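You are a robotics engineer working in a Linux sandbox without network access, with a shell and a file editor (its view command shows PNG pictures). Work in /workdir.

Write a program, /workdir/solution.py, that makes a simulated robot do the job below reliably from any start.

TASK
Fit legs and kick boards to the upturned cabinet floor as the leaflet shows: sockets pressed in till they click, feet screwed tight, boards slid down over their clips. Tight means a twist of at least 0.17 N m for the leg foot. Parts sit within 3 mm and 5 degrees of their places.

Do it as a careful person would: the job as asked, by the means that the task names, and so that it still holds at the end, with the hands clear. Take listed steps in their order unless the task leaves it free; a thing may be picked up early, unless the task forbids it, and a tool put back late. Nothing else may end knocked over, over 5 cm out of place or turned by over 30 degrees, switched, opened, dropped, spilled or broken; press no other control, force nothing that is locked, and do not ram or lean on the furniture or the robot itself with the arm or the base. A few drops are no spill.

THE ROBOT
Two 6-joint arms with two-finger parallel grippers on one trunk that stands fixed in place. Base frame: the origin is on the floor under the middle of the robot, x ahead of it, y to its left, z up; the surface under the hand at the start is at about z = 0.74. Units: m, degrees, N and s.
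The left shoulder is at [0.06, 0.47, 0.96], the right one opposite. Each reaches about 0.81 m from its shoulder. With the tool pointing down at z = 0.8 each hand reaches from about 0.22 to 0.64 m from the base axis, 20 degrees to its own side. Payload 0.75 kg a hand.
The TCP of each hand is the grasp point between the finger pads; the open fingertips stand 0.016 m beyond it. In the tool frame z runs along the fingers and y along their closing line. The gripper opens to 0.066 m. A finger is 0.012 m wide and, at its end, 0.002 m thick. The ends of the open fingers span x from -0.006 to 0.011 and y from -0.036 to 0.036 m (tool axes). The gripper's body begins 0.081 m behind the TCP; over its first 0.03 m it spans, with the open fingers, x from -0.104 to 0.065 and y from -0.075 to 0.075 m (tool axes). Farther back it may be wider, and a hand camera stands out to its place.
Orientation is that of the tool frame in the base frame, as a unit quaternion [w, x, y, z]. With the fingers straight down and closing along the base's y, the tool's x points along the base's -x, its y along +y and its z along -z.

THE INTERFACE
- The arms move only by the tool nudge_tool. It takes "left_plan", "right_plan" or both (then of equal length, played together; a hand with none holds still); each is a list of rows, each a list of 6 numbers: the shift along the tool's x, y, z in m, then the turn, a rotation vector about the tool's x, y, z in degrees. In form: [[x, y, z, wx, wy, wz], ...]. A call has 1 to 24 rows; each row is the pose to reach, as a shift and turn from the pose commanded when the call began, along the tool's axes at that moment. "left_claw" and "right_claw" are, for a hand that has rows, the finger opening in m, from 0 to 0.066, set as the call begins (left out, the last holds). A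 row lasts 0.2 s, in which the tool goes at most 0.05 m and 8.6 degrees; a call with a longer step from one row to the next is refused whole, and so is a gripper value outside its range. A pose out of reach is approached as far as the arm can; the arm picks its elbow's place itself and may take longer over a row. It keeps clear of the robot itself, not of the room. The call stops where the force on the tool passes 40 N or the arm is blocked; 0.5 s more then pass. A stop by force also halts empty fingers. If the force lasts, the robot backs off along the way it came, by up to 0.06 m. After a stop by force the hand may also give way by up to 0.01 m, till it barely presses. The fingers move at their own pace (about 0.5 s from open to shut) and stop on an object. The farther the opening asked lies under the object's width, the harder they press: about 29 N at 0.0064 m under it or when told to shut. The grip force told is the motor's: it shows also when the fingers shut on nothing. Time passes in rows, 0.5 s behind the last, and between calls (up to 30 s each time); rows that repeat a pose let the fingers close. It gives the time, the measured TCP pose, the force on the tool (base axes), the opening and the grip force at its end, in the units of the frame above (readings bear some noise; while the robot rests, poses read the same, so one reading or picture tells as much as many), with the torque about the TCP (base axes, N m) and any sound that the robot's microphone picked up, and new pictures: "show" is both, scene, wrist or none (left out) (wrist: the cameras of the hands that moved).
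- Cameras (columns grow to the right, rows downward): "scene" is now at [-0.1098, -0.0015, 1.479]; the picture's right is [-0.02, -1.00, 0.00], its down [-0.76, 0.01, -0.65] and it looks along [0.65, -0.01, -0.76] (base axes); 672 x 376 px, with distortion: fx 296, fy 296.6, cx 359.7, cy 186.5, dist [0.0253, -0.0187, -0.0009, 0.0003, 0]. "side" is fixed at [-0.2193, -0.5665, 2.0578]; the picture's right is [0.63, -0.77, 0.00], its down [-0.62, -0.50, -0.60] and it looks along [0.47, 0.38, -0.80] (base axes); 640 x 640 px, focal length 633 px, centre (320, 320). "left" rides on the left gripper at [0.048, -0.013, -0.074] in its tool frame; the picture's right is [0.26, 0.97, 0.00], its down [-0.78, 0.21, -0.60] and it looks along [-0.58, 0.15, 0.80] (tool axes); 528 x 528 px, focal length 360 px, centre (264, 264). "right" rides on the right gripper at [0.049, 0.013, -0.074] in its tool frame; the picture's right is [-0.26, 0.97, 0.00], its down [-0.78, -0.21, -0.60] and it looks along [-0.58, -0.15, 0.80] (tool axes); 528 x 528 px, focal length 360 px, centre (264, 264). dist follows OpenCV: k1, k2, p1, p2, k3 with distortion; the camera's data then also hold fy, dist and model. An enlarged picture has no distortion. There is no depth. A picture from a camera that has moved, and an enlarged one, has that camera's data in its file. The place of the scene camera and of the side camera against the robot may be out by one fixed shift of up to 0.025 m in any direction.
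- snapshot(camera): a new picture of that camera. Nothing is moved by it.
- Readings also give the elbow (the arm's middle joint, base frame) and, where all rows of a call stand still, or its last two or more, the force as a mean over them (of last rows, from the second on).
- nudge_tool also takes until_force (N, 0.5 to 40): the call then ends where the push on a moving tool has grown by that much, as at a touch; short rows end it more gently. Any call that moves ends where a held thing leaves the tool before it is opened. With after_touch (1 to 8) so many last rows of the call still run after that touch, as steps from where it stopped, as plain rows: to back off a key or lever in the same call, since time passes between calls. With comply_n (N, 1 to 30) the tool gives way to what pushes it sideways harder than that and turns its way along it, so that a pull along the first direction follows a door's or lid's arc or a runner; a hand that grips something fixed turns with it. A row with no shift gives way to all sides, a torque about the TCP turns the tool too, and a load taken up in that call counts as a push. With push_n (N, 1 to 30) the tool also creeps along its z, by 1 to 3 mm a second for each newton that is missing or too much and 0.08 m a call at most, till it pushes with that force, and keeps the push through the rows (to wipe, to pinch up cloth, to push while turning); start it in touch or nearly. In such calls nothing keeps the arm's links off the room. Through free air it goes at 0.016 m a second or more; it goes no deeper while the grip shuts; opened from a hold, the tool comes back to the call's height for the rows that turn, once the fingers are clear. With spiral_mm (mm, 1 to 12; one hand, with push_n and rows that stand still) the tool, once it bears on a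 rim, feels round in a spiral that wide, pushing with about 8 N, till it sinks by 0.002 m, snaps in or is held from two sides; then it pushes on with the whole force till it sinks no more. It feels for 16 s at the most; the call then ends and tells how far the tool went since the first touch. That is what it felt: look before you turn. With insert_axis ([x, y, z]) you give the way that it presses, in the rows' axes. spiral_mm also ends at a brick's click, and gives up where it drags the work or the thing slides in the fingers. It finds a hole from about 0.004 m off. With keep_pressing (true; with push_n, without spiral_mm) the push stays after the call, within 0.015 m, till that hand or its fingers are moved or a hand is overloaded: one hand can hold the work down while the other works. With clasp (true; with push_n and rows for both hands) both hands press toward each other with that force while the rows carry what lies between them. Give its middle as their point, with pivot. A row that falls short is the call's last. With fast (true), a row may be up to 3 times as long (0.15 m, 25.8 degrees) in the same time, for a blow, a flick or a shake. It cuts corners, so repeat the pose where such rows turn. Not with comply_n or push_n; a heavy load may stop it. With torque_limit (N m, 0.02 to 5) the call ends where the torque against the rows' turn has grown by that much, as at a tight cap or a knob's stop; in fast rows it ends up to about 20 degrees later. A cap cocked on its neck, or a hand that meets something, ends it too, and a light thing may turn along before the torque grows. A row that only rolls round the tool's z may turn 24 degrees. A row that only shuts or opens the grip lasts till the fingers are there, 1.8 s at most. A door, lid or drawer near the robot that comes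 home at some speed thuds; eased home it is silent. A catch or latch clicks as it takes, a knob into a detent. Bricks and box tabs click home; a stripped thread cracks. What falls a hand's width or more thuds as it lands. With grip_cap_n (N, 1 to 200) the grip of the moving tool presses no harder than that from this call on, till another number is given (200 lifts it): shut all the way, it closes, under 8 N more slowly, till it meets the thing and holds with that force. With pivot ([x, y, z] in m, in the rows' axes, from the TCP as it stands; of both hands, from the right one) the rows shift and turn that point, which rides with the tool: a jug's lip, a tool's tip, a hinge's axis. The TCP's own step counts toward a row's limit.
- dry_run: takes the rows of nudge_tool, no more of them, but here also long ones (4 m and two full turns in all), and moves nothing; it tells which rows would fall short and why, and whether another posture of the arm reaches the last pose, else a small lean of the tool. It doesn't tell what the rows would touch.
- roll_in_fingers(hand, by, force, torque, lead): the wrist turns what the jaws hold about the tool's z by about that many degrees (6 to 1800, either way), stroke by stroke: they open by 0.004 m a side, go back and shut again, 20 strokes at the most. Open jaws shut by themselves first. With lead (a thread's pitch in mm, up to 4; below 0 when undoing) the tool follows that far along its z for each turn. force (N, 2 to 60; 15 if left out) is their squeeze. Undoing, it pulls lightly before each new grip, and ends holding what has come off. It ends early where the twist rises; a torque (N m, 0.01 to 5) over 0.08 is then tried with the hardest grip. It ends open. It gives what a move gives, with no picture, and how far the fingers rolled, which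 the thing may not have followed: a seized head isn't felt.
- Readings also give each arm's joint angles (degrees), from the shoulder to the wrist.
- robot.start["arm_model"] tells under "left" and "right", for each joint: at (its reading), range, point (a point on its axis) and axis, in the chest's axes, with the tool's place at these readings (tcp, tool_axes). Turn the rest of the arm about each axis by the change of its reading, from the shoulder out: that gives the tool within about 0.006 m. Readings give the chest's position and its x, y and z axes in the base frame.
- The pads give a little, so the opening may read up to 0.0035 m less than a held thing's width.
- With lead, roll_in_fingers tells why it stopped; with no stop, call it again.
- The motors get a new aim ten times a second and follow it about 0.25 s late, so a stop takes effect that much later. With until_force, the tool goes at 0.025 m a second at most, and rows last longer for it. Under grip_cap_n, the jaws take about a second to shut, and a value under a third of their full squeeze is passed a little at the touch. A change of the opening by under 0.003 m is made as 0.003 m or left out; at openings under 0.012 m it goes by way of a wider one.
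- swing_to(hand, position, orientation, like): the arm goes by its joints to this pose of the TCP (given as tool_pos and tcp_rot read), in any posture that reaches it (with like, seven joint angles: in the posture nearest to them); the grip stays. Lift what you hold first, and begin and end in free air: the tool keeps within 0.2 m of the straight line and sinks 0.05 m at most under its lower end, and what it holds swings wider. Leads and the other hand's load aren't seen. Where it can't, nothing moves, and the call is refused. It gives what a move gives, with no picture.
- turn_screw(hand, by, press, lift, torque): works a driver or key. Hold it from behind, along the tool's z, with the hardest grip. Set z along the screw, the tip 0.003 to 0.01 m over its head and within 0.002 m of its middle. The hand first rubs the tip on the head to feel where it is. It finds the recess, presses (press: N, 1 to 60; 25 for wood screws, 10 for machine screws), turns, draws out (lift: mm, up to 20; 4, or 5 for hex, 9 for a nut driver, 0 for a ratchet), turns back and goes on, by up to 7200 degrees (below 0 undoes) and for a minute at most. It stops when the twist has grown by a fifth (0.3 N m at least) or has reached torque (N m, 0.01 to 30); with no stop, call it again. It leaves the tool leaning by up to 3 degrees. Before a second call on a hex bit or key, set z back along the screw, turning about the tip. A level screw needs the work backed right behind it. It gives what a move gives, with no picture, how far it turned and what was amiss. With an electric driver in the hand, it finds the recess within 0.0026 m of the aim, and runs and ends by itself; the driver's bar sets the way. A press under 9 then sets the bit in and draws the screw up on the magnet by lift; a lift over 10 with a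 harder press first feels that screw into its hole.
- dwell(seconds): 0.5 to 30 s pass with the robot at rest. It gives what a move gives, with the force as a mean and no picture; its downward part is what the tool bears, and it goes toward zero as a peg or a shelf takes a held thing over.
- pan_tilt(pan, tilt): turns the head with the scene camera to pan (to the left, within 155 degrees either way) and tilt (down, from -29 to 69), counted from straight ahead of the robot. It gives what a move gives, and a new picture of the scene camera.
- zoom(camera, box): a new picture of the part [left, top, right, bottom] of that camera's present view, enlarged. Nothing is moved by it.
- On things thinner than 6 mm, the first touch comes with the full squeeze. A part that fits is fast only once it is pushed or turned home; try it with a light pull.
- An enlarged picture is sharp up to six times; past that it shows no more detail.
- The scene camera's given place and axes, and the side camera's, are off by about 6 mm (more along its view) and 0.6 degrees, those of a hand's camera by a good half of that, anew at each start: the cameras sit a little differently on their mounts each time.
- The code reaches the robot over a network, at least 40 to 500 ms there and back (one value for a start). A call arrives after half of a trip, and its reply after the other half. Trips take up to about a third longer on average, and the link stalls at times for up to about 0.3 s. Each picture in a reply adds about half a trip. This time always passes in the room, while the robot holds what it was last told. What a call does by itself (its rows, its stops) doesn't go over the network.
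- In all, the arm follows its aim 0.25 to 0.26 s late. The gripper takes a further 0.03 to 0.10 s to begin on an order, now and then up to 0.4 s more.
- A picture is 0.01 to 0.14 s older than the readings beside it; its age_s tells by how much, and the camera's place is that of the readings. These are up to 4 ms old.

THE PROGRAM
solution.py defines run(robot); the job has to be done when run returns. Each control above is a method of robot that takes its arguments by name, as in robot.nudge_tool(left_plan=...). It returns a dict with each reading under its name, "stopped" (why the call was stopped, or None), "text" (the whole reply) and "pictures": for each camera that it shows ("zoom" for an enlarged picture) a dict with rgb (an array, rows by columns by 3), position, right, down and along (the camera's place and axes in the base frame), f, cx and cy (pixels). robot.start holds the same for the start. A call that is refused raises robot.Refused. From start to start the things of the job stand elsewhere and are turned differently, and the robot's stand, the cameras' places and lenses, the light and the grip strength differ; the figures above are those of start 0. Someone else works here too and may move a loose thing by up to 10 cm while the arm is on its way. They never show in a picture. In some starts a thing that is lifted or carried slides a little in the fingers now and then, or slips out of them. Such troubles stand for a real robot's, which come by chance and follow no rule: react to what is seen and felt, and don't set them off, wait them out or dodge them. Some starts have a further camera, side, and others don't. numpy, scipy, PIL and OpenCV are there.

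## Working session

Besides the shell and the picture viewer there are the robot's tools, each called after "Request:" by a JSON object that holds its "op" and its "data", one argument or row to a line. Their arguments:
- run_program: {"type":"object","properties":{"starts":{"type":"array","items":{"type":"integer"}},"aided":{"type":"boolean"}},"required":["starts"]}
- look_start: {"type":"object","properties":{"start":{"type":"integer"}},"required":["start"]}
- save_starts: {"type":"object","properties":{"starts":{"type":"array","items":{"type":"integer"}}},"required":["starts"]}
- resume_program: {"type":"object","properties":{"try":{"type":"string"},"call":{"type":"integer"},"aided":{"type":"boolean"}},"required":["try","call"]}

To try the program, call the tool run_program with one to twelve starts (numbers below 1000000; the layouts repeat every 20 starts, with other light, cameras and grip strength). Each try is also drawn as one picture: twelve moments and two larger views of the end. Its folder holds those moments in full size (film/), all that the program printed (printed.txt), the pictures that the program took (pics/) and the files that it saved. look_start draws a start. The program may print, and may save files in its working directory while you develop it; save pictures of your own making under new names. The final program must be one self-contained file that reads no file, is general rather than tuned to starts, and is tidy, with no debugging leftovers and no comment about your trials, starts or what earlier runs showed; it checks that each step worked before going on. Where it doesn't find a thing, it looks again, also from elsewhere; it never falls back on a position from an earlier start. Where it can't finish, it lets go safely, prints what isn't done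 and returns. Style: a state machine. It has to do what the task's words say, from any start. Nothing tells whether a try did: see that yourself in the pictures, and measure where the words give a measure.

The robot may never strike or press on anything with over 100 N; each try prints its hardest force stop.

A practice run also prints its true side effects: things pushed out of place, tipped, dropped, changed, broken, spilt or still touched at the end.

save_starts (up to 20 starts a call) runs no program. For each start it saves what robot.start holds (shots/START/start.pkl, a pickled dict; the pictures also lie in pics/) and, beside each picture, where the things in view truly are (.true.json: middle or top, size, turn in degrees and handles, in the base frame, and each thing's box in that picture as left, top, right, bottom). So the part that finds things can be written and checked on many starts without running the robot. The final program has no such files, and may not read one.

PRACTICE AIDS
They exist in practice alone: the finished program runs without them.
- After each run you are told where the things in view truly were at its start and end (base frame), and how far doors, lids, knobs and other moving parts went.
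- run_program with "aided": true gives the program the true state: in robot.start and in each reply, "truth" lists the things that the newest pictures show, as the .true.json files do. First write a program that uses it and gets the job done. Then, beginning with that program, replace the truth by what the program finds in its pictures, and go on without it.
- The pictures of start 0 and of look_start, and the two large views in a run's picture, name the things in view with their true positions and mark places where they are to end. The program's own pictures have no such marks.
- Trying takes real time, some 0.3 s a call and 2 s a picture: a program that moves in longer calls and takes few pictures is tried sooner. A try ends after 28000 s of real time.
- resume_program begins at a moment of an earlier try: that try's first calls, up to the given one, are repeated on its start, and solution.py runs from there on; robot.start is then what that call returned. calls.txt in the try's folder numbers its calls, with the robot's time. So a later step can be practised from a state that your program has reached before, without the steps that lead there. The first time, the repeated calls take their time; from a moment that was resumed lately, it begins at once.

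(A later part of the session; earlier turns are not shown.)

```bash
cd /workdir && cat src/p1_base.py src/p2_shapes.py
```

```text
"""Fit legs, kick boards and corner trim to an upturned cabinet floor.

The floor's hole pattern calibrates the head camera and both arms. Every part is
then found, measured again from the hand, gripped, measured in the fingers, set
in its place and checked. Poses are 4x4 matrices in the base frame; lengths are
in metres and angles in radians unless a name or a helper says otherwise.
"""
import functools
import itertools
from dataclasses import dataclass, field

import cv2
import numpy as np
from scipy.optimize import least_squares
from scipy.spatial import ConvexHull
from scipy.spatial.transform import Rotation

MM = 1e-3
DEG = np.pi / 180
BENCH_Z = 0.74
UP = np.array([0.0, 0.0, 1.0])


# ---------------------------------------------------------------- poses

def pose(position=(0, 0, 0), rotation=None):
    out = np.eye(4)
    out[:3, 3] = position
    if rotation is not None:
        out[:3, :3] = rotation
    return out


def shift(x=0.0, y=0.0, z=0.0):
    return pose((x, y, z))


def axis_turn(axis, angle):
    """Rotation matrices about a coordinate axis, for one angle or an array."""
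    angle = np.asarray(angle, float)
    i, j = (axis + 1) % 3, (axis + 2) % 3
    out = np.zeros(angle.shape + (3, 3))
    out[..., axis, axis] = 1
    out[..., i, i] = out[..., j, j] = np.cos(angle)
    out[..., j, i] = np.sin(angle)
    out[..., i, j] = -out[..., j, i]
    return out


def turn(axis, degrees):
    return pose(rotation=axis_turn("xyz".index(axis), degrees * DEG))


def inverse(frame):
    out = np.zeros_like(frame)
    back = np.swapaxes(frame[..., :3, :3], -1, -2)
    out[..., :3, :3] = back
    out[..., :3, 3] = -(back @ frame[..., :3, 3:])[..., 0]
    out[..., 3, 3] = 1
    return out


def apply(frame, points):
    return points @ np.swapaxes(frame[..., :3, :3], -1, -2) + frame[..., None, :3, 3]


def step_pose(step):
    """The pose for a shift and a rotation vector."""
    return pose(step[:3], cv2.Rodrigues(np.asarray(step[3:], float))[0])


def pose_step(frame):
    """The shift and the rotation vector of a pose."""
    return np.concatenate([frame[..., :3, 3], Rotation.from_matrix(frame[..., :3, :3]).as_rotvec()], -1)


def gap(a, b):
    """Distance and angle between two poses."""
    step = pose_step(inverse(a) @ b)
    return np.linalg.norm(step[:3]), np.linalg.norm(step[3:])


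def blend(a, b, share):
    return a @ step_pose(pose_step(inverse(a) @ b) * share)


def heading(frame):
    return np.arctan2(frame[1, 0], frame[0, 0])


def unit(vectors):
    return vectors / np.maximum(np.linalg.norm(vectors, axis=-1, keepdims=True), 1e-12)


def quaternion_pose(position, wxyz):
    return pose(position, Rotation.from_quat(np.roll(wxyz, -1)).as_matrix())


TOOL_DOWN = turn("y", 180)


class Trouble(Exception):
    """A step did not work out."""
# ---------------------------------------------------------------- shapes

class Hulls:
    """Convex solids, each kept as its bounding planes."""

    def __init__(self, clouds):
        self.clouds = [np.asarray(cloud, float) for cloud in clouds]
        planes = [np.unique(ConvexHull(cloud).equations.round(8), axis=0) for cloud in self.clouds]
        self.firsts = np.cumsum([0] + [len(one) for one in planes[:-1]])
        planes = np.concatenate(planes)
        self.normals, self.levels = planes[:, :3].T, planes[:, 3]
        self.corners = np.concatenate(self.clouds)
        self.low, self.high = self.corners.min(0), self.corners.max(0)
        self.middle = (self.low + self.high) / 2
        self.radius = np.linalg.norm(self.corners - self.middle, axis=1).max()

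    def distance(self, points):
        """A lower bound of each point's distance; negative inside."""
        return np.maximum.reduceat(points @ self.normals + self.levels, self.firsts, -1).min(-1)

    def hides(self, points, eye, margin=0.0):
        """Whether a solid, grown by the margin, lies between each point and the eye."""
        heights = points @ self.normals + self.levels - margin
        rates = (eye - points) @ self.normals
        rates[abs(rates) < 1e-12] = 1e-12
        shares = -heights / rates
        enter = np.maximum.reduceat(np.where(rates < 0, shares, 0), self.firsts, -1)
        leave = np.minimum.reduceat(np.where(rates > 0, shares, 1), self.firsts, -1)
        return (np.maximum(enter, 0) < np.minimum(leave, 1)).any(-1)


@dataclass
class Prism:
    """An upright prism over a counter-clockwise outline."""
    outline: np.ndarray
    bottom: float
    top: float
    round: bool = False

    def corners(self):
        return np.array([[x, y, z] for x, y in self.outline for z in (self.bottom, self.top)])

    def edges(self, spacing):
        """Rows of a point on an edge, the two faces' normals, and whether the edge is smooth."""
        following = np.roll(self.outline, -1, 0)
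        normals = unit(np.c_[(following - self.outline)[:, ::-1] * [1, -1], np.zeros(len(following))])
        rows = []
        for k, (one, other) in enumerate(zip(self.outline, following)):
            rows += [np.r_[point, normals[k], sign * UP, 0]
                     for sign, z in ((-1, self.bottom), (1, self.top))
                     for point in along(np.r_[one, z], np.r_[other, z], spacing)]
            rows += [np.r_[point, normals[k - 1], normals[k], self.round]
                     for point in along(np.r_[one, self.bottom], np.r_[one, self.top], spacing)]
        return np.array(rows)


def along(one, other, spacing):
    count = max(1, round(np.linalg.norm(other - one) / spacing))
    return one + (other - one) * (np.arange(count)[:, None] + 0.5) / count


def box(x, y, z):
    """A box from its spans in millimetres; a single number spans both ways."""
    (x0, x1), (y0, y1), (z0, z1) = (np.sort(span if np.ndim(span) else (-span, span)) * MM for span in (x, y, z))
    return Prism(np.array([[x0, y0], [x1, y0], [x1, y1], [x0, y1]]), z0, z1)


def rod(radius, z, x=0.0, y=0.0, sides=16):
    angles = np.arange(sides) * 2 * np.pi / sides
    radius = radius * 2 / (1 + np.cos(np.pi / sides))
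    return Prism((np.c_[np.cos(angles), np.sin(angles)] * radius + [x, y]) * MM, z[0] * MM, z[1] * MM, True)


def tube(inner, outer, z):
    return [box(*spans, z) for sign in (-1, 1)
            for spans in (((sign * inner, sign * outer), outer), (outer, (sign * inner, sign * outer)))]


class Shape(Hulls):
    """A rigid thing made of prisms, with the edges by which it is seen."""

    def __init__(self, prisms, fillet=0.0, rings=(), spacing=2.0):
        super().__init__([prism.corners() for prism in prisms])
        self.spacing = spacing
        rows = np.concatenate([prism.edges(spacing * MM) for prism in prisms])
        point, one, other = rows[:, :3], rows[:, 3:6], rows[:, 6:9]
        beside, across, beyond = (self.distance(point + 0.05 * MM * unit(way)) < 0
                                  for way in (one - other, other - one, one + other))
        smooth = rows[:, 9] > 0
        convex = ~beyond & (smooth | ~beside & ~across)
        concave = beyond & (beside != across) & ~smooth
        rows[concave & beside, 3:6] *= -1
        rows[concave & across, 6:9] *= -1
        rows = np.c_[rows, convex, convex * ~smooth * fillet * MM][convex | concave]
        for radius, x, y, z in rings:
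            angles = np.linspace(0, 2 * np.pi, max(16, round(2 * np.pi * radius / spacing)), endpoint=False)
            spokes = np.c_[np.cos(angles), np.sin(angles), np.zeros(len(angles))]
            rows = np.r_[rows, [np.r_[(radius * spoke + [x, y, z]) * MM, UP, unit(UP + 0.01 * spoke), 0, 0, 0]
                                for spoke in spokes]]
        _, kept = np.unique(rows[:, :3].round(5), axis=0, return_index=True)
        rows = rows[np.sort(kept)]
        self.points, self.faces = rows[:, :3], rows[:, 3:9].reshape(-1, 2, 3)
        self.smooth, self.convex, self.fillets = rows[:, 9] > 0, rows[:, 10] > 0, rows[:, 11:]
        self.tangents = unit(np.cross(self.faces[:, 0], self.faces[:, 1]))

    def outline(self, eye):
        """Points and directions of the edges seen from an eye, and which of them are contours."""
        sight = unit(eye - self.points)
        facing = (self.faces @ sight[..., None])[..., 0]
        contour = (facing.prod(1) < 0) & self.convex
        outward = self.faces.sum(1)
        sideways = unit(np.cross(self.tangents, sight))
        sideways *= np.sign((sideways * outward).sum(1, keepdims=True))
        seen = contour | ((facing.min(1) > 0.12) & ~self.smooth)
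        seen[seen] = ~self.hides(self.points[seen] + 0.1 * MM * outward[seen], eye)
        points = self.points + self.fillets * (np.where(contour[:, None], sideways, unit(outward)) - outward)
        return np.flatnonzero(seen), points[seen], sideways[seen], contour[seen]


def finger(side, opening):
    """The corners of a finger's blade and of its root, in the tool's frame."""
    sections = np.array([[16, 1, 4, 0, 2.5], [-3, -6, 11, 1, 7], [-30, -18, 19, 3, 19], [-54, -27, 27, 5, 26],
                         [-62, -27, 27, 5, 28], [-82, -24, 24, 4, 33]]) * MM
    corners = np.array([[[x, side * (opening / 2 + y), z] for x in spans[:2] for y in spans[2:]]
                        for z, *spans in sections])
    return [corners[:4].reshape(-1, 3), corners[3:].reshape(-1, 3)]


@functools.cache
def fingers(opening):
    return Hulls(finger(1, opening) + finger(-1, opening))


def hand_body(side):
    return [part.corners() for part in (box(28, 76, (-106, -79)), box((26, 64), (2 * side, -25 * side), (-99, -75)),
                                        box((-118, -40), 27, (-142, -101)), box((-42, 30), 30, (-215, -90)))]


FLOOR_Z = BENCH_Z + 18 * MM
CORNERS = np.array([[-1, 1, 0], [-1, -1, 0], [1, -1, 0], [1, 1, 0]])
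LEGS = CORNERS * [65 * MM, 85 * MM, 0]
HOLES = (LEGS[:, None] + CORNERS * 16 * MM).reshape(-1, 3)


def board(length, rails):
    strips = [box((x + side * inner, x + side * 13.4), y, (0, 90))
              for x in rails for side in (-1, 1) for inner, y in ((10.8, (0, 4.2)), (4.9, (4.2, 6.7)))]
    return Shape([box(length / 2, (-16, 0), (0, 90))] + strips, 0.4, spacing=2.5)


SOCKET = Shape([box(27, 27, (11, 16))] + tube(15.7, 20.6, (16, 40))
               + [rod(3.5, (0, 11), 16 * x, 16 * y, 8) for x, y, _ in CORNERS], 1.1)
POST = Shape([box(15, 15, (0, 80))], 0.9, [(11.4, 0, 0, 80)])
CLIP = Shape(tube(15.7, 19, (0, 14)) + [box((19, 32.5), 4, (3, 11)), box((32.5, 35), 10, (0, 14))], 0.7, spacing=1.5)
FOOT = Shape([rod(10, (0, 26)), rod(24.1, (26, 38))], 0.5, [(18.1, 0, 0, 38)])
LONG_BOARD = board(270, (-70, 100))
SHORT_BOARD = board(215, (-72.5, 57.5))
TRIM = Shape([box((-10.6, 7.6), (-10.6, 7.6), (0, 90))]
             + [box(*spans[::way], (0, 90)) for way in (1, -1)
                for spans in (((-10.6, -8.7), (7.6, 17.2)), ((8.7, 10.6), (7.6, 17.2)))], 0.2)

PANEL = Shape([box((-155, 115), 150, (-18, 0))], 0.5, [(4.1, x / MM, y / MM, 0) for x, y, _ in HOLES], 4.0)
STRIP = Shape([box(150, 26.5, (0, 22))], 0.5, [(11.5, 78 * k, 0, 22) for k in (-1.5, -0.5, 0.5, 1.5)], 4.0)
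RACK = Shape([box(40, 65, (0, 8))] + [box(40, y, (8, 35)) for y in ((-65, -46.5), 29.5, (46.5, 65))], 0.5, spacing=4.0)
CARD = Shape([box((0, 2), 210, (0, 290))], spacing=6.0)
```

```bash
cd /workdir && cat src/p3_vision.py src/p4_arm.py
```

```text
# ---------------------------------------------------------------- pictures

def camera_pose(picture):
    return pose(picture["position"], Rotation.from_matrix(
        np.array([picture["right"], picture["down"], picture["along"]]).T).as_matrix())


class View:
    """A picture without distortion, and the true pose of its camera."""

    def __init__(self, picture, frame):
        self.rgb, self.frame, self.focal = picture["rgb"], frame, picture["f"]
        self.centre = np.array([picture["cx"], picture["cy"]]) - 0.5
        self.size = np.array(self.rgb.shape[1::-1])
        self.screens, self.grains = [], {}

    def shades(self):
        return np.log(cv2.GaussianBlur(self.rgb.astype(np.float32), (0, 0), 0.7) + 14)

    def grain(self, shrink):
        """The doubled direction of the edges in a shrunk picture, weighted by their clearness."""
        if shrink not in self.grains:
            small = cv2.resize(self.shades, None, fx=1 / shrink, fy=1 / shrink, interpolation=cv2.INTER_AREA)
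            dx, dy = (cv2.Scharr(small, -1, *way) / 32 for way in ((1, 0), (0, 1)))
            xx, xy, yy = (dx * dx).sum(2), (dx * dy).sum(2), (dy * dy).sum(2)
            self.grains[shrink] = cv2.GaussianBlur(np.dstack([xx - yy, 2 * xy]) / (xx + yy + 0.1 ** 2)[..., None], (0, 0), 0.7)
        return self.grains[shrink]

    def sample(self, image, pixels):
        flat = pixels.reshape(-1, pixels.shape[-2], 2).astype(np.float32)
        values = cv2.remap(image, flat, None, cv2.INTER_LINEAR, borderMode=cv2.BORDER_REPLICATE)
        return values.reshape(pixels.shape[:-1] + (-1,))

    def clear(self, points, others=()):
        """Which points are in the picture, and hidden neither by the hand nor by other things."""
        seen = self.shows(self.pixels(points))
        for hulls, frame, margin in [*self.screens, *others]:
            back = inverse(frame)
            seen[seen] = ~hulls.hides(apply(back, points[seen]), apply(back, self.eye[None])[0], margin)
        return seen

    @property
    def eye(self):
        return self.frame[:3, 3]

    def pixels(self, points):
        local = (points - self.eye) @ self.frame[:3, :3]
        return self.focal * local[..., :2] / np.maximum(local[..., 2:], 1e-3) + self.centre

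    def shows(self, pixels, margin=2):
        return ((pixels > margin) & (pixels < self.size - 1 - margin)).all(-1)

    def rays(self, pixels):
        flat = (pixels - self.centre) / self.focal
        return np.concatenate([flat, np.ones_like(flat[..., :1])], -1) @ self.frame[:3, :3].T

    @property
    def matrix(self):
        """Takes a ray in the base's axes to its pixel."""
        return np.array([[self.focal, 0, self.centre[0]], [0, self.focal, self.centre[1]], [0, 0, 1]]) @ self.frame[:3, :3].T

    def box(self, points, margin):
        """The part of the picture to enlarge so as to take in these points."""
        pixels = np.clip(self.pixels(points), 0, self.size)
        spans = np.ptp(pixels, axis=0) + 2 * margin * self.focal / np.linalg.norm(np.mean(points, 0) - self.eye)
        half = np.clip((spans / self.size).max(), 1 / 6, 1) * self.size / 2
        middle = np.clip((pixels.min(0) + pixels.max(0)) / 2, half, self.size - half)
        return np.r_[middle - half, middle + half].round().astype(int).tolist()

    def on_level(self, pixels, height):
        rays = self.rays(pixels)
        return self.eye + rays * (height - self.eye[2]) / rays[..., 2:]


def dark_spots(view):
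    """Centres of small dark spots on light wood."""
    grey = cv2.GaussianBlur(view.rgb[..., 0].astype(np.float32), (0, 0), 0.6)
    ground = cv2.morphologyEx(grey, cv2.MORPH_CLOSE, np.ones((25, 25), np.uint8))
    count, labels, stats, _ = cv2.connectedComponentsWithStats((grey < 0.68 * ground).astype(np.uint8))
    spots = []
    for label in range(1, count):
        x, y, w, h, area = stats[label]
        if not (8 <= area <= 500 and area > 0.55 * w * h
                and view.shows(np.array([[x, y], [x + w, y + h]]), 4).all()):
            continue
        window = np.s_[y - 4:y + h + 4, x - 4:x + w + 4]
        spot = (labels[window] == label).astype(np.uint8)
        near = cv2.dilate(spot, np.ones((5, 5), np.uint8)) > 0
        ring = (cv2.dilate(spot, np.ones((9, 9), np.uint8)) > 0) & ~near
        level = np.median(grey[window][ring])
        weights = np.clip((0.95 * level - grey[window]) / (0.45 * level), 0, 1) * near
        if grey[window][ring].min() > 0.85 * level and weights.sum() > 3:
            spots.append((np.mgrid[window] * weights).sum((1, 2))[::-1] / weights.sum())
    return np.reshape(spots, (-1, 2))


def find_holes(view, least=11):
    """The camera's pose in the floor's frame, from the floor's sixteen holes; else None."""
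    spots = dark_spots(view)
    if len(spots) < least:
        return None
    seen = view.on_level(spots, FLOOR_Z)[:, :2]
    pattern = HOLES[:, :2] @ axis_turn(2, np.arange(-21, 22, 3) * DEG)[:, :2, :2]
    guesses = (pattern[:, None] - pattern[:, :, None])[:, :, None] + seen[:, None]
    guesses = guesses.reshape(-1, len(HOLES), 2)
    misses = np.linalg.norm(guesses[:, :, None] - seen, axis=-1).min(2)
    for guess in guesses[np.argsort(np.minimum(misses, 14 * MM).sum(1))[:12]]:
        for limit in (13 * MM, 8 * MM, 5 * MM):
            distances = np.linalg.norm(guess[:, None] - seen, axis=-1)
            nearest, hit = distances.argmin(1), distances.min(1) < limit
            plane = np.c_[HOLES[:, :2], np.ones(len(HOLES))]
            guess = plane @ np.linalg.lstsq(plane[hit], seen[nearest[hit]])[0]
        if len(set(nearest[hit])) < least:
            continue
        flat = (spots[nearest[hit]] - view.centre) / view.focal
        _, spin, place = cv2.solvePnP(HOLES[hit], flat, np.eye(3), None, flags=cv2.SOLVEPNP_IPPE)
        spin, place = cv2.solvePnPRefineLM(HOLES[hit], flat, np.eye(3), None, spin, place)
        floor = step_pose(np.r_[place.ravel(), spin.ravel()])
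        local = apply(floor, HOLES[hit])
        if abs(local[:, :2] / local[:, 2:] - flat).max() * view.focal < 0.6:
            return inverse(floor)
    return None


class Trace:
    """A shape's edges in one view, each with the steps of colour that lie across it."""

    def __init__(self, view, shape, frame, reach, others=()):
        index, points, sideways, contour = shape.outline(apply(inverse(frame), view.eye[None])[0])
        seen = view.clear(apply(frame, points), others)
        self.view, self.index, self.points, self.contour = view, index[seen], points[seen], contour[seen]
        self.sight = seen.sum() / max(1, len(seen))
        if not seen.any():
            return
        world = apply(frame, self.points)
        self.pixels = view.pixels(world)
        ways = unit(view.pixels(world + MM * shape.tangents[self.index] @ frame[:3, :3].T) - self.pixels)
        self.normals = ways[:, ::-1] * [1, -1]
        across = ((view.pixels(world + MM * sideways[seen] @ frame[:3, :3].T) - self.pixels) * self.normals).sum(1)
        self.normals *= np.where(across < 0, -1, 1)[:, None]
        self.scale = view.focal / np.median((world - view.eye) @ view.frame[:3, 2])
        steps = np.arange(-round(reach * self.scale) - 3, round(reach * self.scale) + 4)
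        line = self.pixels[:, None] + steps[:, None] * self.normals[:, None]
        spread = max(1.0, 0.5 * MM * self.scale)
        profile = np.mean([view.sample(view.shades, line + k * spread * ways[:, None]) for k in (-1, 0, 1)], 0)
        slope = np.linalg.norm(profile[:, 2:] - profile[:, :-2], axis=-1) / 2
        before, here, after = slope[:, :-2], slope[:, 1:-1], slope[:, 2:]
        self.places = steps[2:-2] + np.clip((after - before) / np.maximum(4 * here - 2 * (before + after), 1e-6), -1, 1)
        self.strengths = (here > before) * (here >= after) * here ** 2 / (here ** 2 + 0.06 ** 2)

    def misses(self, frame):
        return ((self.view.pixels(apply(frame, self.points)) - self.pixels) * self.normals).sum(1)

    def pull(self, frame, blur):
        """For each edge point, the way in metres to the likeliest step, and its weight."""
        gaps = self.places - self.misses(frame)[:, None]
        likely = self.strengths * np.exp(-0.5 * (gaps / max(blur * self.scale, 0.7)) ** 2)
        best = np.arange(len(gaps)), likely.argmax(1)
        return gaps[best] / self.scale, likely[best]


def edge_scores(view, shape, frame, shifts, coarse=MM, others=(), most=160):
    """How well the picture's edges suit a shape moved by each of these shifts."""
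    index, points, _, contour = shape.outline(apply(inverse(frame), view.eye[None])[0])
    points = apply(frame, points)
    chosen = np.flatnonzero(view.clear(points, others))
    chosen = chosen[::len(chosen) // most + 1]
    if len(chosen) < 10:
        return np.zeros(len(shifts))
    points, trust = points[chosen], np.where(contour[chosen], 1.0, 0.5)
    ways = unit(view.pixels(points + MM * shape.tangents[index[chosen]] @ frame[:3, :3].T) - view.pixels(points))
    wanted = -np.c_[ways[:, 0] ** 2 - ways[:, 1] ** 2, 2 * ways.prod(1)] * trust[:, None] / trust.sum()
    shrink = max(1, round(coarse * view.focal / np.linalg.norm(points.mean(0) - view.eye)))
    local, moves = ((points - view.eye) @ view.frame[:3, :3]).astype(np.float32), shifts @ view.frame[:3, :3]
    local = local + moves.astype(np.float32)[:, None]
    pixels = local[..., :2] / local[..., 2:] * np.float32(view.focal / shrink) + np.float32((view.centre + 0.5) / shrink - 0.5)
    return view.sample(view.grain(shrink), pixels).reshape(len(shifts), -1) @ wanted.ravel()


def disc(radius, step):
    """Level shifts on a grid within a radius."""
    ticks = np.arange(-(radius // step), radius // step + 1) * step
    shifts = np.array([[x, y, 0] for x in ticks for y in ticks])
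    return shifts[np.linalg.norm(shifts, axis=1) <= radius]


def spun(frame, centre, spin):
    """A pose turned about a point by a turn given in the base's axes."""
    return pose(centre) @ spin @ pose(-centre) @ frame


def search_shape(shape, frame, views, radius, angles=(0,), others=(), step=1.2 * MM):
    """The best suited pose among level shifts and turns of a first guess."""
    shifts, centre, best = disc(radius, step), apply(frame, shape.middle[None])[0], (-np.inf, frame)
    for angle in angles:
        turned = spun(frame, centre, turn("z", angle))
        scores = np.mean([edge_scores(view, shape, turned, shifts, step, others) for view in views], 0)
        if scores.max() > best[0]:
            best = scores.max(), pose(shifts[scores.argmax()]) @ turned
    return best[1], best[0]


LEVEL = (0, 1, 5)
UPRIGHT = (0, 1, 2, 5)
FREE = (0, 1, 2, 3, 4, 5)


def fit_shape(shape, frame, views, free=LEVEL, blurs=(2.0, 1.0, 0.5, 0.3), others=(), slack=(5 * MM, 6 * DEG)):
    """Move a shape onto its edges in the views; give its pose and the share of edges found."""
    basis = np.eye(6)[list(free)]
    middle = pose(apply(frame, shape.middle[None])[0])
    stiffness = np.diag((0.3 * MM / (basis @ np.repeat(slack, 3))) ** 2)
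    values, start, share = np.zeros(len(basis)), inverse(middle) @ frame, 0.0

    def moved(values):
        return middle @ step_pose(values @ basis) @ start

    for blur in np.array(blurs) * MM:
        traces = [Trace(view, shape, moved(values), 2.5 * blur, others) for view in views]
        traces = [trace for trace in traces if len(trace.index) > 5]
        if not traces:
            return frame, 0.0
        rates = np.concatenate([np.array([trace.misses(moved(values + 1e-5 * step)) for step in np.eye(len(basis))]).T
                                / (1e-5 * trace.scale) for trace in traces])
        trust = np.concatenate([np.where(trace.contour, 1.0, 0.5) for trace in traces])
        for _ in range(4):
            gaps, weights = np.concatenate([trace.pull(moved(values), blur) for trace in traces], 1)
            weighted = rates.T * weights * trust
            values = values + np.linalg.solve(weighted @ rates + stiffness, weighted @ gaps - stiffness @ values)
        share = np.average(weights, weights=trust)
    return moved(values), share


# ---------------------------------------------------------------- arms

UPPER_ARM = np.array([0.06, 0.0, 0.30])
FOREARM = 0.30
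HAND_LENGTH = 0.1997
FLANGE = axis_turn(1, np.pi / 2)
JOINT_LOW = np.array([-170, -98, 19, -170, 7, -170]) * DEG
JOINT_HIGH = np.array([170, 69.3, 172, 170, 123, 170]) * DEG
OPEN = 0.066


def chain(shoulder, joints):
    """Tool poses, and each joint's point and axis, for joint angles (..., 6)."""
    joints = np.asarray(joints, float)
    links = (None, None, UPPER_ARM, np.array([FOREARM, 0, 0]), None, None)
    point = np.broadcast_to(shoulder, joints.shape[:-1] + (3,))
    frame, points, axes = np.eye(3), [], []
    for k, axis in enumerate((2, 1, 1, 0, 1, 0)):
        if links[k] is not None:
            point = point + frame @ links[k]
        frame = frame @ axis_turn(axis, joints[..., k] - (np.pi / 2 if k == 2 else 0))
        points.append(point)
        axes.append(frame[..., axis])
    tool = np.zeros(joints.shape[:-1] + (4, 4))
    tool[..., :3, :3] = frame @ FLANGE
    tool[..., :3, 3] = point + HAND_LENGTH * frame[..., 0]
    tool[..., 3, 3] = 1
    return tool, np.stack(points, -2), np.stack(axes, -2)


def joints_for(shoulder, tool):
    """Elbow-up joint angles for tool poses (..., 4, 4); NaN where out of reach."""
    wrist = tool[..., :3, 3] - HAND_LENGTH * tool[..., :3, 2] - shoulder
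    upper, crank = np.linalg.norm(UPPER_ARM), np.arctan2(UPPER_ARM[0], UPPER_ARM[2])
    cosine = ((wrist ** 2).sum(-1) - upper ** 2 - FOREARM ** 2) / (2 * upper * FOREARM)
    bend = np.arccos(np.where(abs(cosine) < 1, cosine, np.nan))
    waist = np.arctan2(wrist[..., 1], wrist[..., 0])
    lift = (np.arctan2(np.hypot(wrist[..., 0], wrist[..., 1]), wrist[..., 2]) - crank
            - np.arctan2(FOREARM * np.sin(bend), upper + FOREARM * cosine))
    forearm = axis_turn(2, waist) @ axis_turn(1, lift + bend + crank - np.pi / 2)
    rest = np.swapaxes(forearm, -1, -2) @ tool[..., :3, :3] @ FLANGE.T
    return np.stack([waist, lift, bend + crank,
                     np.arctan2(rest[..., 1, 0], -rest[..., 2, 0]),
                     np.arccos(np.clip(rest[..., 0, 0], -1, 1)),
                     np.arctan2(rest[..., 0, 1], rest[..., 0, 2])], -1)


class Arm:
    """One arm: calibrated kinematics, and control that makes up for sag and friction."""

    STIFFNESS = np.array([150.0, 360.0, 185.0, 30.0, 45.0, 9.0])
    TOLERANCE = np.array([0.025, 0.03, 0.04, 0.07, 0.06, 0.12]) * DEG

    def __init__(self, robot, side):
        self.robot, self.side = robot, side
        self.sign = 1 if side == "left" else -1
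        self.mirror = np.array([-self.sign, 1, 1, -self.sign, 1, -self.sign])
        start = robot.start
        self.shoulder = np.array(start["arm_model"][side]["point"][1]) + [0, 0, 0.96]
        self.offsets, self.base, self.heard = np.zeros(6), np.eye(4), ""
        self.read(start)
        self.given_mount = inverse(self.tool) @ camera_pose(start["pictures"][side])
        self.mount = self.given_mount
        self.lens, self.finger_margin = start["pictures"][side], 2.5 * MM
        self.aim = self.joints.copy()
        self.sense = np.zeros(6)
        self.rest = self.solve(shift(0.25, 0.55 * self.sign, 1.05) @ TOOL_DOWN)

    def read_tool(self, reply):
        return quaternion_pose(reply[self.side + "_tool_pos"], reply[self.side + "_tcp_rot"])

    def read(self, reply):
        """Take in a reply, merging its rounded readings into fine joint angles."""
        rough = np.delete(reply[self.side + "_joint angles"], 2) * DEG * self.mirror
        tool, points, axes = chain(self.shoulder, rough)
        told = self.read_tool(reply)
        elbow_rate = np.cross(axes, points[2] - points).T * [1, 1, 0, 0, 0, 0]
        rates = np.r_[np.cross(axes, tool[:3, 3] - points).T, elbow_rate, axes.T, np.eye(6)]
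        errors = np.r_[told[:3, 3] - tool[:3, 3], reply[self.side + "_elbow"] - points[2],
                       pose_step(told @ inverse(tool))[3:], np.zeros(6)]
        weights = np.repeat([7.0, 3.5, 1.0, 1.0, 1.0], 3)
        self.joints = rough + np.linalg.lstsq(rates * weights[:, None], errors * weights)[0]
        self.force = np.array(reply[self.side + "_ft_force"])
        self.moment = np.array(reply[self.side + "_moment"])
        self.opening = reply[self.side + "_finger_gap"]
        self.heard += reply.get("heard", "")

    def tool_at(self, joints):
        return self.base @ chain(self.shoulder, joints + self.offsets)[0]

    @property
    def tool(self):
        return self.tool_at(self.joints)

    def look(self, points=None, margin=10 * MM):
        """A picture from the hand's camera, whole or enlarged about these points."""
        if points is None:
            picture = self.robot.snapshot(camera=self.side)["pictures"][self.side]
        else:
            box = self.view_from(self.tool, self.opening).box(points, margin)
            picture = self.robot.zoom(camera=self.side, box=box)["pictures"]["zoom"]
        joints = joints_for(self.shoulder, camera_pose(picture) @ inverse(self.given_mount))
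        if abs(joints - self.joints).max() < 3 * DEG:
            self.joints = joints
        return self.view_from(self.tool, self.opening, picture)

    def view_from(self, tool, opening, picture=None):
        view = View(picture or self.lens, tool @ self.mount)
        view.screens = [(fingers(round(opening, 3)), tool, self.finger_margin)]
        return view

    def solve(self, tool):
        """Joint readings that put the tool truly at these poses; NaN where none do."""
        joints = joints_for(self.shoulder, inverse(self.base) @ tool) - self.offsets
        within = ((joints > JOINT_LOW) & (joints < JOINT_HIGH)).all(-1, keepdims=True)
        return np.where(within, joints, np.nan)

    def gravity(self, joints):
        tool, points, axes = chain(self.shoulder, joints)
        masses = ((0.8, 0.3 * points[1] + 0.7 * points[2], 2), (0.7, (points[2] + points[3]) / 2, 3),
                  (0.9, points[3] + tool[:3, :3] @ [-0.015, 0, 0.09], 6))
        torque = np.zeros(6)
        for mass, centre, count in masses:
            torque[:count] += (np.cross(centre - points, -9.81 * mass * UP) * axes).sum(1)[:count]
        return torque

    def edges(self, joints):
        """How far the aim must lead each joint to move it backward, and forward."""
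        torque = self.gravity(joints)
        sag = -np.array([0, 0.16, 0.14, 0.65, 0.55, 0]) * torque
        friction = np.array([0.24, 0.14, 0.5, 0.18, 0.2, 0.3]) + [0, 0.08, 0, 0, 0, 0] * abs(torque)
        return np.array([sag - friction, sag + friction]) * DEG

    def lead(self, joints, sense):
        back, forth = self.edges(joints)
        return (back + forth) / 2 + sense * (forth - back) / 2

    def yield_to(self, joints, force, point, moment=(0, 0, 0)):
        """The extra aim that makes the hand exert this force at a point, and this moment."""
        _, points, axes = chain(self.shoulder, joints + self.offsets)
        return (np.cross(axes, point - points) @ force + axes @ moment) / self.STIFFNESS

    def swing(self, joints):
        """Go to these joints by the robot's own planner, which also resets the aim."""
        aim = joints + self.lead(joints, 0)
        tool = chain(self.shoulder, aim)[0]
        reply = self.robot.swing_to(
            hand=self.side, position=tool[:3, 3].tolist(),
            orientation=np.roll(Rotation.from_matrix(tool[:3, :3]).as_quat(), 1).tolist(),
            like=np.insert(aim * self.mirror / DEG, 2, 0).tolist())
        self.aim, self.sense = aim, np.zeros(6)
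        self.read(reply)

    def rows_to(self, aims):
        """Split a path of joint aims into steps that a row can take."""
        rows, last = [], self.aim
        for aim in aims:
            for count in itertools.count(1):
                between = np.linspace(last, aim, count + 1)
                tools = chain(self.shoulder, between)[0]
                steps = pose_step(inverse(tools[:-1]) @ tools[1:])
                if np.linalg.norm(steps.reshape(-1, 2, 3) / [[0.046], [7.4 * DEG]], axis=2).max() < 1:
                    break
            rows += list(between[1:])
            last = aim
        return np.array(rows)

    def send(self, aims, claw=None, **options):
        """Play joint aims as rows of the tool's motion."""
        rows = self.rows_to(aims)
        if claw is not None:
            options[self.side + "_claw"] = float(np.clip(claw, 0, OPEN))
        while len(rows):
            steps = pose_step(inverse(chain(self.shoulder, self.aim)[0]) @ chain(self.shoulder, rows[:24])[0])
            steps[:, 3:] /= DEG
            count = np.argmax(np.r_[np.linalg.norm(steps[:, 3:], axis=1) > 100, True])
            reply = self.robot.nudge_tool(**{self.side + "_plan": steps[:count].tolist()}, **options)
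            self.aim, rows = rows[count - 1], rows[count:]
            self.read(reply)
            if reply["stopped"]:
                self.aim = self.joints
                raise Trouble(f"the {self.side} arm was {reply['stopped']}")

    def follow(self, path, claw=None, extra=0.0):
        """Run along a path of joint readings, leading each joint the way it moves."""
        aims, last = [], self.joints
        for joints in path:
            moving = abs(joints - last) > self.TOLERANCE
            self.sense = np.where(moving, np.sign(joints - last), self.sense)
            last = np.where(moving, joints, last)
            aims.append(joints + self.lead(joints, self.sense) + extra)
        self.send(aims, claw)

    def line(self, goal, step=8 * MM, start=None):
        """Joint readings along a straight line of the tool."""
        start = self.tool if start is None else start
        distance, angle = gap(start, goal)
        count = int(max(distance / step, angle / (step * 3))) + 1
        path = self.solve(np.array([blend(start, goal, (k + 1) / count) for k in range(count)]))
        if np.isnan(path).any():
            raise Trouble(f"the {self.side} arm cannot reach that far")
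        return path
```

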